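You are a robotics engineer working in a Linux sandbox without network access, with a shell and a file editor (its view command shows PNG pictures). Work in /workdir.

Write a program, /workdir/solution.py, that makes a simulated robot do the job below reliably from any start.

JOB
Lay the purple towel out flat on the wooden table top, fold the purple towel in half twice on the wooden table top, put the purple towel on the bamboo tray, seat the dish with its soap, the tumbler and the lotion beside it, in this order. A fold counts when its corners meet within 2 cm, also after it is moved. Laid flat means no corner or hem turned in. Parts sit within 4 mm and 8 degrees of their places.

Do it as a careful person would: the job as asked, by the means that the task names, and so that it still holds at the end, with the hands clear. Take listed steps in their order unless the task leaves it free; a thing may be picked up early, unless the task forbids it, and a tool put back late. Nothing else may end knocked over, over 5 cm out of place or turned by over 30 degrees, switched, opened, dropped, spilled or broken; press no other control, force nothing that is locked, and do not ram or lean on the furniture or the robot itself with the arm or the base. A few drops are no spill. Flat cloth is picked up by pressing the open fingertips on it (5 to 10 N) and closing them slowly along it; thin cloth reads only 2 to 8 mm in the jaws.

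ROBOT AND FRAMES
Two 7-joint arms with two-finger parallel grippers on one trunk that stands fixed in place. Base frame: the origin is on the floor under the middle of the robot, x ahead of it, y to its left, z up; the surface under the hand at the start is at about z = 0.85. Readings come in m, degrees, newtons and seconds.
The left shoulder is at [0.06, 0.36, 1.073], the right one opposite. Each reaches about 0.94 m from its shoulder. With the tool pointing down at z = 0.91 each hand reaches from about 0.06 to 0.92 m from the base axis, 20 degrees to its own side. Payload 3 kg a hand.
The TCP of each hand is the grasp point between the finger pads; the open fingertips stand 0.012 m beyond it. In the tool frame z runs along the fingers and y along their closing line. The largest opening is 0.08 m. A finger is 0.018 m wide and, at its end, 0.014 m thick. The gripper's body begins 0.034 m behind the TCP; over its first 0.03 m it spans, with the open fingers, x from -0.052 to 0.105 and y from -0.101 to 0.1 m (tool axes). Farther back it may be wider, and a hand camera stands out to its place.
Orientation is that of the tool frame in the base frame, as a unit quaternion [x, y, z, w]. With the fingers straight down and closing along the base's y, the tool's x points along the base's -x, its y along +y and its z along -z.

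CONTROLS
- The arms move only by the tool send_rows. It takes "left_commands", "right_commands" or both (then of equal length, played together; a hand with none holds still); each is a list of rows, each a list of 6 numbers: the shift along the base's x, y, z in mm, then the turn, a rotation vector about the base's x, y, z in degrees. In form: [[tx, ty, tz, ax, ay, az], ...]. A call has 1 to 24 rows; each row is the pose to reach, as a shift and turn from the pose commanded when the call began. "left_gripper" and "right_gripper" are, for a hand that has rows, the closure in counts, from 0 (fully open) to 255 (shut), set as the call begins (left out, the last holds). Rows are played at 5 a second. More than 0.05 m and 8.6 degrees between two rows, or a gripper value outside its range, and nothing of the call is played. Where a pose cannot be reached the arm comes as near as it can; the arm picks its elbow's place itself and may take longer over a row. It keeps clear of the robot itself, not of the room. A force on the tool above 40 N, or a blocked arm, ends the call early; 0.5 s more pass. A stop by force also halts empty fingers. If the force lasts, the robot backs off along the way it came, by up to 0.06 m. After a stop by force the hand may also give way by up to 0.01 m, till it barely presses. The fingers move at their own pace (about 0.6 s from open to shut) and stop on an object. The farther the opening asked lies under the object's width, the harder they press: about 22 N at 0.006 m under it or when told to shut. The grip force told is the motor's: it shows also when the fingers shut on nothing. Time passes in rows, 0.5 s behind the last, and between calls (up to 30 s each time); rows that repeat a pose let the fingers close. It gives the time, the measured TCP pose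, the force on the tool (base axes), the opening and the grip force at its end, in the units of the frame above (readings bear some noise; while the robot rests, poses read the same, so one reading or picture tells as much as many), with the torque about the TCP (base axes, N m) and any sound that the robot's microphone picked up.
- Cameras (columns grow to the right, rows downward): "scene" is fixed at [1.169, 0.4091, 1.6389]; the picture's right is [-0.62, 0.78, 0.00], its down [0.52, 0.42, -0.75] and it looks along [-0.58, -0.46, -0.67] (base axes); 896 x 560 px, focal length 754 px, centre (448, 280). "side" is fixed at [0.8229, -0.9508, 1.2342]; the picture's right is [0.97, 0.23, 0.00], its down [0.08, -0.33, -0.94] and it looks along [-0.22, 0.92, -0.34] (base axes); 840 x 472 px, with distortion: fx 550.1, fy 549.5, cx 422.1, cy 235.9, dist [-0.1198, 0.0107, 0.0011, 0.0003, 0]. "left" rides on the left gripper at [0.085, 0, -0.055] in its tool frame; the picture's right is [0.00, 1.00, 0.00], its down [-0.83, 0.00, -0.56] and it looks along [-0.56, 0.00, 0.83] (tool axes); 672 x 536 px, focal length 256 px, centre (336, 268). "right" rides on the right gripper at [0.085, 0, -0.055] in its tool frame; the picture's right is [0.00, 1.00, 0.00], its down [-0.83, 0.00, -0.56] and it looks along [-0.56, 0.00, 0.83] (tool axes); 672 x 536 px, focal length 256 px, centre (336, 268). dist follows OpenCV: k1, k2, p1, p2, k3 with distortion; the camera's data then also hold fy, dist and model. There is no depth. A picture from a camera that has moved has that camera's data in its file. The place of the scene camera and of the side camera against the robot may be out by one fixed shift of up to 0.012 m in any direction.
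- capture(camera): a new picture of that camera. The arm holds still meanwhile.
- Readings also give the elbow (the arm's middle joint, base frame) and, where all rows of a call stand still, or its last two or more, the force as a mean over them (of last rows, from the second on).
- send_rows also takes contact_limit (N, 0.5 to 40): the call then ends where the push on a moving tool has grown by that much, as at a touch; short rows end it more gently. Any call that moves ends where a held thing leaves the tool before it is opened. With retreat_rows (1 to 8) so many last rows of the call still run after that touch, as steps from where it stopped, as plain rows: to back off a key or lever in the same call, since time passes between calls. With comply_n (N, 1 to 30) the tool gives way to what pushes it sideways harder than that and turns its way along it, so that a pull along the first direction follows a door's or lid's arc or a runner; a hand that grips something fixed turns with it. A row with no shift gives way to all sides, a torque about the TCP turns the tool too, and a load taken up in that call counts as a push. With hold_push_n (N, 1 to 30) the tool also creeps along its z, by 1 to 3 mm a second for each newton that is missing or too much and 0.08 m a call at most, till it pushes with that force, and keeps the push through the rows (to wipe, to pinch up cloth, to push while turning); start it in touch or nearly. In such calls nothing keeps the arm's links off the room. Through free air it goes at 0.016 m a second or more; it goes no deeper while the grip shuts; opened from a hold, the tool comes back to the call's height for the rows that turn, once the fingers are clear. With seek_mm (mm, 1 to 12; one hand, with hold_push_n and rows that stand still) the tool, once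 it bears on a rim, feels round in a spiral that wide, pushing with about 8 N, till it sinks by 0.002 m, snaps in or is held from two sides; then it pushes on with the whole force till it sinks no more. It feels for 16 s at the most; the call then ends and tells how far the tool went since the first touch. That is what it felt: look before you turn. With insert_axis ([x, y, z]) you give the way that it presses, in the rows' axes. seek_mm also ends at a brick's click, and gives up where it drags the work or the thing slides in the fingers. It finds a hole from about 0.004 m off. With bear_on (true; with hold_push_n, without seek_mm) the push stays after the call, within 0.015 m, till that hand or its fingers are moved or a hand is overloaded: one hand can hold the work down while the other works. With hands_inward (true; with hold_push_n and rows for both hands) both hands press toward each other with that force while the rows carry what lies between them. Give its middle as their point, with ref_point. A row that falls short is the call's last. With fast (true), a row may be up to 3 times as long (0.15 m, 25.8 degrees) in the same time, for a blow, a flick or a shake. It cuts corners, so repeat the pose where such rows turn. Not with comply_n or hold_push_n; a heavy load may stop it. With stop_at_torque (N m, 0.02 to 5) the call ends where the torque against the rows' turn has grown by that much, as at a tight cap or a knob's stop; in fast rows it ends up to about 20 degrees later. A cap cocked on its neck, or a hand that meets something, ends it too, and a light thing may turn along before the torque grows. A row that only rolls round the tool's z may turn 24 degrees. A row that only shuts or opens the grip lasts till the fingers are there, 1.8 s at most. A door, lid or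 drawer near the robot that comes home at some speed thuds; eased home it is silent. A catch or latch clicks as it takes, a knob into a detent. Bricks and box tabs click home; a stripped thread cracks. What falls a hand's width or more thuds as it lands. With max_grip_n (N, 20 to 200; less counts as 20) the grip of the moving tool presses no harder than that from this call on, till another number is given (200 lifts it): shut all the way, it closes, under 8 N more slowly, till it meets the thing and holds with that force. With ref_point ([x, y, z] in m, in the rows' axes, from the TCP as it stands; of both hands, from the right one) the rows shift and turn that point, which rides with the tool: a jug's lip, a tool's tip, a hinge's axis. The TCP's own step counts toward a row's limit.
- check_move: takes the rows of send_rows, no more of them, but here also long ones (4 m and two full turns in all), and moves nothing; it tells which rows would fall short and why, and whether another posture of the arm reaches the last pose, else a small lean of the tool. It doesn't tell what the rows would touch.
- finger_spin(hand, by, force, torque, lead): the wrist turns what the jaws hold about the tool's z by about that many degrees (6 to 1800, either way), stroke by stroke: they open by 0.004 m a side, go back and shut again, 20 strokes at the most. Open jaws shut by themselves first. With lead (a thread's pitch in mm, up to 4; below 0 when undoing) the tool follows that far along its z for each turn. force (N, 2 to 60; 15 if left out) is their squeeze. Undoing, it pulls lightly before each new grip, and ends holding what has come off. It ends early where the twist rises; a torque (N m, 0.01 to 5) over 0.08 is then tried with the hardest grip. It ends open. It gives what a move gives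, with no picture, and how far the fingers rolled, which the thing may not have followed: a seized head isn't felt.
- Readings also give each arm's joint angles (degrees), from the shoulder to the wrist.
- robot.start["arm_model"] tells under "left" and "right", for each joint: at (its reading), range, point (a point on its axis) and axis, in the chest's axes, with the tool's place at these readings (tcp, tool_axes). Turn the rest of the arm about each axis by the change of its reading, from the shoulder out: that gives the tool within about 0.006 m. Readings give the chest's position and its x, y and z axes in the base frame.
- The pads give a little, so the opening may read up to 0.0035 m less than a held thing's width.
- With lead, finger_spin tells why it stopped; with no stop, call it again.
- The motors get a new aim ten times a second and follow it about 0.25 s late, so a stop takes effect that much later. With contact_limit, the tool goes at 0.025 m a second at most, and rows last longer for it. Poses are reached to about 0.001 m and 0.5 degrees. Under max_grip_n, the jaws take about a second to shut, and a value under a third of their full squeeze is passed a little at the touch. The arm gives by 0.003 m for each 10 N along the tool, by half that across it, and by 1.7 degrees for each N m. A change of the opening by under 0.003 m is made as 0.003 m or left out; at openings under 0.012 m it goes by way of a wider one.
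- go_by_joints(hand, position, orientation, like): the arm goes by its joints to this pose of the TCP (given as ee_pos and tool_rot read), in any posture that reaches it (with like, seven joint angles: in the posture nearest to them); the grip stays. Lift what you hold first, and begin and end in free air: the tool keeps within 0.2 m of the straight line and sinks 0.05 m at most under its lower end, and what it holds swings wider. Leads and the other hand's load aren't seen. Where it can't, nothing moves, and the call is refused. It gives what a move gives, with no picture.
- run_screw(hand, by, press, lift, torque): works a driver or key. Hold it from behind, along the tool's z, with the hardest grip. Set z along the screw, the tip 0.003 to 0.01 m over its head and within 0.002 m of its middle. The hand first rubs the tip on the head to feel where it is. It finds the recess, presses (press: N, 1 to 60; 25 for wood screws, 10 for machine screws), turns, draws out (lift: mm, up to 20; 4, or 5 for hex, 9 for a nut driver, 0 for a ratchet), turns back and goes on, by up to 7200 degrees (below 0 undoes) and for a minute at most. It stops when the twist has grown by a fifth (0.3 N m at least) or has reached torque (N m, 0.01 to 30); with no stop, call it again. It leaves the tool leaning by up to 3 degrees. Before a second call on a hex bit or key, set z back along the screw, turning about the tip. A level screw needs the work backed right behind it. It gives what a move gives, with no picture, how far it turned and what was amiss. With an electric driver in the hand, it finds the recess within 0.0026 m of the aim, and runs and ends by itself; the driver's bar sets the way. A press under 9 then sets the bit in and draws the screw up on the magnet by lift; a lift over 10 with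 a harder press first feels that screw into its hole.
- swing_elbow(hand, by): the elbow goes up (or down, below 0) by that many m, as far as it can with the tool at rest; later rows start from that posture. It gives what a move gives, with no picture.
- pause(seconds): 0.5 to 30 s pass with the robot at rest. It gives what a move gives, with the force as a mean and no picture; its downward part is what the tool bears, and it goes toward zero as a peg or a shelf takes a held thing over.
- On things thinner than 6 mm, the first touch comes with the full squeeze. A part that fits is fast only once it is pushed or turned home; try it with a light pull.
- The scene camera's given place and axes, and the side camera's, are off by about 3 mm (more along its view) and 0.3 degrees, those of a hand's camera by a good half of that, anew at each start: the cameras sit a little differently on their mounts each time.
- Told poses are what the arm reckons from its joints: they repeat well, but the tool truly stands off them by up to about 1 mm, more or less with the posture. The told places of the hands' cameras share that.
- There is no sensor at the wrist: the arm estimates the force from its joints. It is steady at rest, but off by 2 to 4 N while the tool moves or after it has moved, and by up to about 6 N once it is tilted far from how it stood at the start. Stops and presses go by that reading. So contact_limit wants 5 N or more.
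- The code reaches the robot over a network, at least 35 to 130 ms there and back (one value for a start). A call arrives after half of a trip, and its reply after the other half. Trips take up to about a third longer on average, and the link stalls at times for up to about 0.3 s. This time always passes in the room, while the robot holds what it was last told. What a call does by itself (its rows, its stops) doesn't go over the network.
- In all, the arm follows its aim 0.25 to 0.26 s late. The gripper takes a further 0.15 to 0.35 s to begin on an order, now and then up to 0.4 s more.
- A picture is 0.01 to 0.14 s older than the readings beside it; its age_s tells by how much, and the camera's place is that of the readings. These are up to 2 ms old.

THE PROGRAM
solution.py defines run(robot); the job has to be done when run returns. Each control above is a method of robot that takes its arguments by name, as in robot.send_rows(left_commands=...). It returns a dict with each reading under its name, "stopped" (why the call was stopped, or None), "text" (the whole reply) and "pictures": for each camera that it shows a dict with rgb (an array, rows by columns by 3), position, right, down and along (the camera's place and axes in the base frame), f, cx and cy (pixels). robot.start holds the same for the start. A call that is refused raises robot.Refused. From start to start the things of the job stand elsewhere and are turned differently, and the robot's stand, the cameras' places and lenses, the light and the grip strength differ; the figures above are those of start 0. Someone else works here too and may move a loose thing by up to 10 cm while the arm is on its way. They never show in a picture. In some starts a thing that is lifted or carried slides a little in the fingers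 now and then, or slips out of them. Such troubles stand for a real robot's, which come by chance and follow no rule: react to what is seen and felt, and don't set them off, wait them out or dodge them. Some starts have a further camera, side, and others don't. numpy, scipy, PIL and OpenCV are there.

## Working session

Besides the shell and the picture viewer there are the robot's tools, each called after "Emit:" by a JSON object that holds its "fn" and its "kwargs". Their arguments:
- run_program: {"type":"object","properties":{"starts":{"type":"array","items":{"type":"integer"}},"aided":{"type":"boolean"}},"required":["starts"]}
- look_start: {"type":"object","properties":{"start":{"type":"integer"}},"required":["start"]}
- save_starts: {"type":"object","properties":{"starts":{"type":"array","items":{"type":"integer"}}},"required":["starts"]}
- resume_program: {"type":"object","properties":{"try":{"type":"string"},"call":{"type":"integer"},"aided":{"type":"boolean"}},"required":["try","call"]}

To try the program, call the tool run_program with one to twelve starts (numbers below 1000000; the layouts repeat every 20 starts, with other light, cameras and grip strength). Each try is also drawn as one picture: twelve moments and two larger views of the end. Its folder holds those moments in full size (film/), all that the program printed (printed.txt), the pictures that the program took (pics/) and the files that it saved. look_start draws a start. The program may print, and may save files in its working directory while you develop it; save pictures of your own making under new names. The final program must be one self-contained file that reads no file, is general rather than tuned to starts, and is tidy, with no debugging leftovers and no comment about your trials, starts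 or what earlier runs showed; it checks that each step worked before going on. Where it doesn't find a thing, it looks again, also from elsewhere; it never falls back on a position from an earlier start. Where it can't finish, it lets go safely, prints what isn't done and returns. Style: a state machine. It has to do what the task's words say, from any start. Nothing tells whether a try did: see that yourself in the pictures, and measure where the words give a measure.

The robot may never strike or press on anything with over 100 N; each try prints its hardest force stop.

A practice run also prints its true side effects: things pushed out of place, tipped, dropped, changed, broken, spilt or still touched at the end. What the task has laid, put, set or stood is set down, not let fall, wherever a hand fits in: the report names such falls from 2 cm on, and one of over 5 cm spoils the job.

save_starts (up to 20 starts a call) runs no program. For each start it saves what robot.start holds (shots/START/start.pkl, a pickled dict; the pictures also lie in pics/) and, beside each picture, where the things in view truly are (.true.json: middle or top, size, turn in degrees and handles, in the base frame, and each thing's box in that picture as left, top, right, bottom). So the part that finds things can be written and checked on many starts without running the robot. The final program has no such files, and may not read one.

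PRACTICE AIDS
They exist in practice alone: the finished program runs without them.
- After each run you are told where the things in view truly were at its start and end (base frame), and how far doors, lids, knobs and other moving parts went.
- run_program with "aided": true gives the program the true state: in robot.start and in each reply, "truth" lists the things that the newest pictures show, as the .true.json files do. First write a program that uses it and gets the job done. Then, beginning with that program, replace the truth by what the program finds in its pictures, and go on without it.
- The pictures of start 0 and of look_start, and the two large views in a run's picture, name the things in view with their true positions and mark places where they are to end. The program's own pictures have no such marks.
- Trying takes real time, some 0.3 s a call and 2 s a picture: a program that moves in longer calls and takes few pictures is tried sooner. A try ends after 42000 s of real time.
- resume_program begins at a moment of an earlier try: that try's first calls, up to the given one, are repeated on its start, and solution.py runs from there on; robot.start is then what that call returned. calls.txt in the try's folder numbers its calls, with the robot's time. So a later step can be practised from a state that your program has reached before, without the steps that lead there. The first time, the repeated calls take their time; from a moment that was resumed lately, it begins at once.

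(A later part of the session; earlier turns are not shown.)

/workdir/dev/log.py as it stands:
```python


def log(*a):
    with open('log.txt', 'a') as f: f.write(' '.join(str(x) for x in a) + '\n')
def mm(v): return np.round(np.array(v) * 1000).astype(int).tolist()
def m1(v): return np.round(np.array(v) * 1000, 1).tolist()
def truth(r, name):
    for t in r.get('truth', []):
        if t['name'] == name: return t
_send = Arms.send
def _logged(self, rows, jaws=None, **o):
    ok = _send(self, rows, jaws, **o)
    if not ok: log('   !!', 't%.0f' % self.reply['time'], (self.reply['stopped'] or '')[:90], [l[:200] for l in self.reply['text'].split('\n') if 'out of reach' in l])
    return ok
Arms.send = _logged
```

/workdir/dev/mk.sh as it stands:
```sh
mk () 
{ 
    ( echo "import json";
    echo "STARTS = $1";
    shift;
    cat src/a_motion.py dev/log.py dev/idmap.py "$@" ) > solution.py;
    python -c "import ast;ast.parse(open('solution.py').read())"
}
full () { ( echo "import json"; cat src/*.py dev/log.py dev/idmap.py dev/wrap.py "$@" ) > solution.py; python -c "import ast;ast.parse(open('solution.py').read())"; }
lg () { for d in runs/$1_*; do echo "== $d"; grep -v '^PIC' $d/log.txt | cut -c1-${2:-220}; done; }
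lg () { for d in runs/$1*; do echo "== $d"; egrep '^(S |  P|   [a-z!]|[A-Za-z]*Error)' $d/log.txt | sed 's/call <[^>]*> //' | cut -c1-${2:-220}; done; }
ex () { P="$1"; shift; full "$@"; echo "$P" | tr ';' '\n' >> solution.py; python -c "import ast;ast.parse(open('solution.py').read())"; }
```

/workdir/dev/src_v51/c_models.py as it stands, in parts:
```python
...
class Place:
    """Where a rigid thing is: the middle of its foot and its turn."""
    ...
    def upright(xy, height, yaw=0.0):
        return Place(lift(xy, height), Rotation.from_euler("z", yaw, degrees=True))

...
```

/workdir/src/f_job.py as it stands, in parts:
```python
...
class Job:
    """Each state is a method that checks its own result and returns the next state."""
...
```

```bash
cd /workdir && grep -v '^PIC' runs/052_start273/log.txt | cut -c1-330; grep -h '!!.*out of reach' runs/0{33,36,41}_*/log.txt | cut -c1-260 | head -20
```

```text
start None
S survey ok t0-10 c0 [137, 222, 3] rel [[6, -5, 18], [88, 267, 24], [18, 291, 0]] d01 20 d32 78 max 297 xy 296 top 34 open 0.31 sides [104, 287, 106, 284] J [5, -21, 2, 126, 1, 75, 6] [12, 3, -6, 122, 1, 54, -84]
S bring_towel ok t10-15 c0 [137, 222, 3] rel [[6, -5, 18], [88, 267, 24], [18, 291, 0]] d01 20 d32 78 max 297 xy 296 top 34 open 0.31 sides [98, 282, 104, 290] J [2, -2, -2, 129, 0, 53, 0] [22, -9, 5, 136, 1, 54, -63]
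   pinch 0.03 [4.3, 4.0]
   pinch_top_layer [4.3, 4.0]
S spread_towel ok t15-43 c0 [137, 222, 3] rel [[6, -5, 18], [88, 267, 24], [18, 291, 0]] d01 20 d32 78 max 297 xy 296 top 34 open 0.31 sides [98, 282, 104, 290] J [2, 30, 14, 100, -9, 52, -71] [21, 39, 7, 84, -5, 58, -61]
S check_flat ok t43-46 c0 [37, -82, 3] rel [[352, 13, 2], [348, 301, 1], [-4, 298, 0]] d01 352 d32 352 max 460 xy 460 top 12 open 0.98 sides [352, 289, 349, 298] J [2, -1, 19, 125, 0, 56, -69] [25, 12, 11, 109, -3, 60, -53]
   draw_to [-36, -36]
   scoop [3.1, 2.8] hem [[22, 24], [19, 24]] c0 [-20, -81, -4] rel [[358, 9, 11], [354, 306, 11], [-4, 296, -5]] d01 358 d32 358 max 468 xy 468 top 8 open 1.00 sides [363, 297, 352, 303] J [[-17, 0, 66, 162, -84, 54, 34], [-20, 5, 67, 155, -120, 34, 69]]
S fold_once ok t46-80 c0 [256, -55, 12] rel [[-7, -15, -4], [1, 282, -5], [0, 291, 0]] d01 17 d32 10 max 306 xy 306 top 25 open 0.53 sides [172, 306, 175, 297] J [-10, -3, 32, 130, 2, 52, -69] [34, 9, 2, 114, 0, 56, -53]
S turn_strip ok t80-97 c0 [-10, -54, 9] rel [[-13, 7, -7], [284, 4, -2], [293, 5, 3]] d01 16 d32 10 max 306 xy 306 top 24 open 0.53 sides [303, 174, 296, 173] J [-25, -9, 52, 133, 10, 53, -69] [34, 0, 1, 126, 0, 54, -55]
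   !! t101  ['left hand out of reach, approached as far as the arm can: row 1 (row 1: joint 6 at its end (1 is at the shoulder); short by 0.007 m and 0.0 degrees)']
   scoop [80.0, 79.7] hem [[68, 72], [17, 21]] c0 [-10, -54, 9] rel [[-13, 7, -7], [284, 4, -2], [293, 5, 3]] d01 16 d32 10 max 306 xy 306 top 24 open 0.53 sides [303, 174, 296, 173] J [[-52, -43, 114, 171, 5, -33, -17], [32, 8, 18, 150, -116, 33, 70]]
S fold_twice FAIL t97-101 c0 [-10, -54, 9] rel [[-13, 7, -7], [284, 4, -2], [293, 5, 3]] d01 16 d32 10 max 306 xy 306 top 24 open 0.53 sides [303, 174, 296, 173] J [-52, -43, 114, 171, 5, -33, -17] [32, 8, 18, 150, -116, 33, 70]
  P fold_twice: a pose was out of reach
S size_up ok t104-108 c0 [-10, -54, 9] rel [[-13, 6, -8], [284, 4, -2], [293, 5, 3]] d01 16 d32 10 max 306 xy 306 top 24 open 0.53 sides [307, 171, 305, 175] J [3, -1, 23, 125, 0, 56, -64] [44, 5, -12, 118, 1, 58, -58]
   scoop [5.3, 5.3] hem [[66, 68], [25, 23]] c0 [-10, -54, 9] rel [[-13, 6, -8], [284, 4, -2], [293, 5, 3]] d01 16 d32 10 max 306 xy 306 top 24 open 0.53 sides [307, 171, 305, 175] J [[45, -2, -2, 159, -128, 29, 75], [44, 6, 7, 150, -114, 31, 68]]
S fold_twice ok t108-130 c0 [214, -61, 13] rel [[-4, 5, 7], [-11, 3, -10], [-2, 5, -6]] d01 9 d32 10 max 18 xy 11 top 35 open 0.28 sides [149, 193, 136, 189] J [-2, -2, 30, 133, 1, 48, -64] [52, 5, -18, 126, 2, 50, -57]
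S draw_packet ok t130-144 c0 [-18, -32, 13] rel [[5, 7, 7], [4, 9, -10], [5, 0, -6]] d01 11 d32 10 max 17 xy 10 top 32 open 0.27 sides [176, 144, 186, 155] J [-11, -9, 16, 136, 3, 52, -87] [74, 2, -26, 128, 1, 50, 3]
   scoop [79.7, 9.9] hem [[189, 192], [24, 18]] c0 [-18, -32, 13] rel [[5, 7, 7], [4, 9, -10], [5, 0, -6]] d01 11 d32 10 max 17 xy 10 top 32 open 0.27 sides [176, 144, 186, 155] J [[-11, -9, 16, 136, 3, 52, -87], [88, 13, -30, 142, -89, 32, 51]]
S carry_towel ok t144-166 c0 [416, -286, 227] rel [[11, 9, 5], [-9, 11, -20], [-1, 0, -16]] d01 15 d32 14 max 32 xy 20 top 232 open 0.11 sides [176, 144, 186, 155] J [-11, -9, 16, 136, 3, 52, -87] [112, 22, -95, 140, 36, 26, -99]
S check_bay ok t166-168 c0 [200, -286, 19] rel [[3, 9, 7], [2, 10, -8], [11, -2, -7]] d01 12 d32 15 max 20 xy 15 top 38 open 0.27 sides [178, 152, 195, 154] J [-11, -9, 16, 136, 3, 52, -87] [70, 32, -66, 105, 32, 65, -97]
  P Not done: seat the dish, seat the soap, seat the tumbler, seat the lotion
   !! t133  ["left hand out of reach, approached as far as the arm can: row 8 (row 8: the arm would meet the robot's body; short by 0.015 m and 6.0 degrees)"]
   !! t134  ["left hand out of reach, approached as far as the arm can: row 1 (row 1: the arm would meet the robot's body; short by 0.03 m and 0.0 degrees)"]
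   !! t73  ['right hand out of reach, approached as far as the arm can: row 8 (row 8: the arm would meet the other arm; short by 0.024 m and 2.0 degrees)']
   !! t75  ['left hand out of reach, approached as far as the arm can: row 3 (row 3: the arm would meet the other arm; short by 0.012 m and 0.0 degrees)']
   !! t86  ['right hand out of reach, approached as far as the arm can: row 9 (row 9: the arm would meet the other arm; short by 0.022 m and 2.0 degrees)']
   !! t87  ['left hand out of reach, approached as far as the arm can: row 2 (row 2: the arm would meet the other arm; short by 0.018 m and 1.0 degrees)']
   !! t100  ['right hand out of reach, approached as far as the arm can: row 9 (row 9: the arm would meet the other arm; short by 0.021 m and 2.0 degrees)']
   !! t101  ['left hand out of reach, approached as far as the arm can: row 2 (row 2: the arm would meet the other arm; short by 0.017 m and 0.0 degrees)']
   !! t112  ['right hand out of reach, approached as far as the arm can: row 9 (row 9: the arm would meet the other arm; short by 0.022 m and 2.0 degrees)']
   !! t113  ['left hand out of reach, approached as far as the arm can: row 2 (row 2: the arm would meet the other arm; short by 0.02 m and 0.0 degrees)']
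   !! t94  ['left hand out of reach, approached as far as the arm can: row 1 (row 1: joint 4, 6 at its end (1 is at the shoulder); short by 0.005 m and 0.0 degrees)']
```

```bash
cd /workdir && grep -v '^PIC' runs/036_start152/log.txt | cut -c1-200 | head -12; sed -n 30,44p runs/036_start152/calls.txt | tr '\n' ';'; source dev/mk.sh; cat > dev/t11.py <<'E'

def run(robot):
    job = Job(robot)
    job.edge = .525; job.tray = Place.upright((.815, -.17), 0, 0)
    Job.find_item = lambda self: None
    try: job.run(job.check_flat)
    except Exception: log(traceback.format_exc())
E
full dev/t11.py
```

```text
start None
S survey ok t0-9 c0 [155, 301, 3] rel [[7, -3, 18], [59, 275, 25], [-14, 292, 0]] d01 20 d32 79 max 296 xy 296 top 34 open 0.31 sides [109, 284, 106, 285] J [2, -21, 4, 126, 1, 75, 5] [5, 32, 11, 80, 
S bring_towel ok t9-23 c0 [144, 94, 3] rel [[8, -3, 18], [3, 280, 24], [-72, 284, 0]] d01 20 d32 79 max 298 xy 298 top 33 open 0.31 sides [100, 280, 103, 290] J [11, 17, 1, 103, 0, 60, 12] [15, 22, 17
   pinch 0.03 [7.7, 4.2]
   pinch_top_layer [4.8, 4.2]
S spread_towel ok t23-54 c0 [144, 94, 3] rel [[8, -3, 18], [3, 280, 24], [-72, 284, 0]] d01 20 d32 79 max 298 xy 298 top 33 open 0.31 sides [100, 280, 103, 290] J [0, 51, 7, 63, -7, 58, -83] [22, 60, 
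S check_flat ok t54-56 c0 [66, 135, 3] rel [[340, -95, 1], [311, 190, 10], [145, 211, 0]] d01 353 d32 168 max 365 xy 364 top 33 open 0.75 sides [349, 282, 197, 261] J [-1, 20, 10, 98, -4, 62, -80] [27
   draw_to [-176, -75]
S smooth_towel ok t56-65 c0 [66, 135, 3] rel [[340, -95, 1], [311, 190, 10], [145, 211, 0]] d01 353 d32 168 max 365 xy 364 top 33 open 0.75 sides [349, 282, 197, 261] J [-14, 11, 14, 131, 9, 39, -97] 
S check_flat FAIL t65-68 c0 [0, 119, 3] rel [[352, -5, 2], [213, 259, 9], [45, 227, 0]] d01 352 d32 171 max 385 xy 385 top 31 open 0.73 sides [347, 295, 197, 236] J [-5, 20, 14, 97, -6, 64, -79] [27, 
  P check_flat: the towel did not open
S size_up ok t71-73 c0 [0, 119, 3] rel [[352, -5, 2], [213, 259, 9], [45, 227, 0]] d01 352 d32 171 max 385 xy 385 top 31 open 0.73 sides [351, 293, 197, 235] J [-8, 15, 13, 104, -4, 61, -84] [30, 50, 
30 36.0 s send_rows;31 36.8 s send_rows;32 38.1 s send_rows;33 39.1 s send_rows;34 43.0 s send_rows;35 44.6 s send_rows;36 49.3 s send_rows;37 51.9 s send_rows;38 53.6 s send_rows;39 55.8 s send_rows;40 55.8 s capture;41 56.0 s capture;42 57.9 s send_rows;43 58.0 s capture;44 58.1 s capture;
```

Emit:
{"fn": "resume_program", "kwargs": {"try": "036_start152", "call": 38, "aided": true}}

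```text
start 152: the program ran to its end; ended at 243 s after 139 calls; force stops 0; side effects: none; picture: runs/053_start152/film.png
truly, at the start (base frame, m): purple towel middle [0.683, 0.444, 0.862], its own corners [[0.679, 0.301, 0.853], [0.686, 0.298, 0.871], [0.738, 0.576, 0.878], [0.665, 0.593, 0.853]], 31% lying open; wooden table top top [0.935, -0.1, 0.85], turned -90.0 degrees; bamboo tray top [0.815, -0.116, 0.856], turned -90.0 degrees; ribbed soap dish middle [0.617, -0.063, 0.864], turned -3.0 degrees; guest soap middle [0.611, -0.167, 0.867], turned -58.0 degrees; teal tumbler middle [0.607, -0.249, 0.894], turned -93.0 degrees; guest lotion bottle middle [0.603, -0.315, 0.894], turned -93.0 degrees; guest goods tray middle [0.611, -0.175, 0.854], turned -93.0 degrees; bamboo guest tray middle [0.815, -0.17, 0.863], turned -90.0 degrees
truly, at the end (base frame, m): purple towel middle [0.817, -0.12, 0.868], its own corners [[0.721, -0.179, 0.877], [0.729, -0.189, 0.87], [0.723, -0.186, 0.865], [0.733, -0.182, 0.859]], 27% lying open; wooden table top top [0.935, -0.1, 0.85], turned -90.0 degrees; bamboo tray top [0.815, -0.116, 0.856], turned -90.0 degrees; ribbed soap dish middle [0.617, -0.063, 0.864], turned -3.0 degrees; guest soap middle [0.611, -0.167, 0.867], turned -58.0 degrees; teal tumbler middle [0.607, -0.249, 0.894], turned -93.0 degrees; guest lotion bottle middle [0.603, -0.315, 0.894], turned -93.0 degrees; bamboo guest tray middle [0.815, -0.17, 0.863], turned -90.0 degrees; orange tablet middle [0.859, 0.535, 0.857], turned 90.0 degrees; guest goods tray middle [0.611, -0.175, 0.854], turned -93.0 degrees; pink tablet middle [0.88, 0.514, 0.857], turned 90.0 degrees; tablet dish middle [0.88, 0.535, 0.857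], turned 90.0 degrees; white tablet middle [0.88, 0.556, 0.857], turned 90.0 degrees; yellow tablet middle [0.901, 0.535, 0.857], turned 90.0 degrees; foundation brush middle [0.96, 0.357, 0.857], turned 87.0 degrees; new brush head middle [1.012, 0.15, 0.892], turned 90.0 degrees
truly, parts that move: nail lamp start button slides from 0 (shut) to 3 (open) mm: -0 at the start, -0 to -0 on the way, -0 at the end; tweezers leg turns from 6 (shut) to 0 (open) degrees: -0 at the start, -0 to -0 on the way, -0 at the end; battery tester button slides from 0 (shut) to 3 (open) mm: -0 at the start, -0 to -0 on the way, -0 at the end; toothbrush button slides from 0 (shut) to 3 (open) mm: -0 at the start, -0 to -0 on the way, -0 at the end; brush washer start button slides from 0 (shut) to 3 (open) mm: -0 at the start, -0 to -0 on the way, -0 at the end
```

```bash
cd /workdir && grep -v '^PIC' runs/053_start152/log.txt | sed 's/ J \[.*//' | cut -c1-220; cp dev/solution_v51.py solution.py; cat src/*.py | cmp - solution.py && echo restored
```

```text
S check_flat ok t54-57 c0 [65, 135, 3] rel [[340, -95, 1], [311, 190, 10], [145, 211, 0]] d01 353 d32 168 max 365 xy 364 top 33 open 0.75 sides [350, 283, 197, 264]
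   draw_to [-175, -72]
S smooth_towel ok t57-68 c0 [65, 135, 3] rel [[340, -95, 1], [311, 190, 10], [145, 211, 0]] d01 353 d32 168 max 365 xy 364 top 33 open 0.75 sides [350, 283, 197, 264]
   draw_to [-21, -1]
S check_flat ok t68-82 c0 [0, 109, 3] rel [[355, 7, 2], [217, 271, 9], [48, 247, 0]] d01 355 d32 171 max 390 xy 390 top 31 open 0.76 sides [351, 295, 198, 255]
S check_flat ok t82-84 c0 [36, 57, 3] rel [[349, 48, 2], [191, 290, 12], [-5, 286, 0]] d01 352 d32 196 max 427 xy 427 top 30 open 0.77 sides [349, 286, 195, 284]
   draw_to [-34, -35]
   scoop [2.9, 2.9] hem [[18, 20], [18, 20]] c0 [-22, 57, -2] rel [[353, 39, 7], [202, 298, 10], [3, 283, -12]] d01 355 d32 201 max 427 xy 427 top 30 open 0.79 sides [353, 296, 191, 286]
   !! t120  ['right hand out of reach, approached as far as the arm can: row 1 (row 1: the arm is stretched; short by 0.005 m and 0.0 degrees)']
S turn_over FAIL t84-120 c0 [-22, 57, -2] rel [[353, 39, 7], [202, 298, 10], [3, 283, -12]] d01 355 d32 201 max 427 xy 427 top 30 open 0.79 sides [353, 296, 191, 286]
  P turn_over: a pose was out of reach
S size_up ok t122-126 c0 [409, 37, 3] rel [[-356, -25, 0], [-382, 275, 0], [-24, 289, 8]] d01 357 d32 358 max 471 xy 471 top 11 open 1.00 sides [357, 287, 361, 298]
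S check_flat ok t126-128 c0 [409, 37, 3] rel [[-356, -25, 0], [-382, 275, 0], [-24, 289, 8]] d01 357 d32 358 max 471 xy 471 top 11 open 1.00 sides [356, 288, 360, 298]
   draw_to [-29, -48]
   scoop [2.9, 2.9] hem [[21, 20], [16, 20]] c0 [341, 15, 3] rel [[-358, 0, -7], [-362, 298, -12], [-6, 298, 8]] d01 358 d32 357 max 469 xy 469 top 11 open 1.00 sides [357, 296, 351, 299]
S fold_once ok t128-161 c0 [260, 15, 3] rel [[-1, 9, 12], [-1, 300, 11], [-11, 295, 0]] d01 15 d32 16 max 300 xy 300 top 23 open 0.52 sides [175, 299, 180, 299]
S turn_strip ok t161-179 c0 [-21, 43, 0] rel [[9, 2, 14], [300, 6, 14], [295, 15, 3]] d01 17 d32 15 max 300 xy 300 top 23 open 0.52 sides [296, 173, 306, 177]
   scoop [4.8, 4.8] hem [[67, 78], [24, 19]] c0 [-21, 43, 0] rel [[9, 2, 14], [300, 6, 14], [295, 15, 3]] d01 17 d32 15 max 300 xy 300 top 23 open 0.52 sides [296, 173, 306, 177]
S fold_twice ok t179-200 c0 [207, 46, 20] rel [[5, 2, -6], [1, -4, -11], [-3, 6, -17]] d01 8 d32 12 max 18 xy 11 top 36 open 0.27 sides [133, 190, 135, 181]
S draw_packet ok t200-216 c0 [-18, 74, 20] rel [[3, -5, -7], [-4, -2, -12], [7, 2, -18]] d01 9 d32 13 max 19 xy 12 top 35 open 0.27 sides [194, 138, 181, 147]
   scoop [79.7, 9.0] hem [[190, 189], [21, 24]] c0 [-18, 74, 20] rel [[3, -5, -7], [-4, -2, -12], [7, 2, -18]] d01 9 d32 13 max 19 xy 12 top 35 open 0.27 sides [194, 138, 181, 147]
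S carry_towel ok t216-237 c0 [410, -180, 227] rel [[-2, -9, -20], [-14, 0, -26], [-10, 10, -33]] d01 22 d32 13 max 36 xy 21 top 229 open 0.13 sides [194, 138, 181, 147]
S check_bay ok t237-240 c0 [196, -179, 27] rel [[8, -10, -7], [2, -7, -12], [12, -3, -18]] d01 15 d32 12 max 22 xy 13 top 41 open 0.27 sides [182, 159, 181, 142]
  P Not done: seat the dish, seat the soap, seat the tumbler, seat the lotion
restored
```

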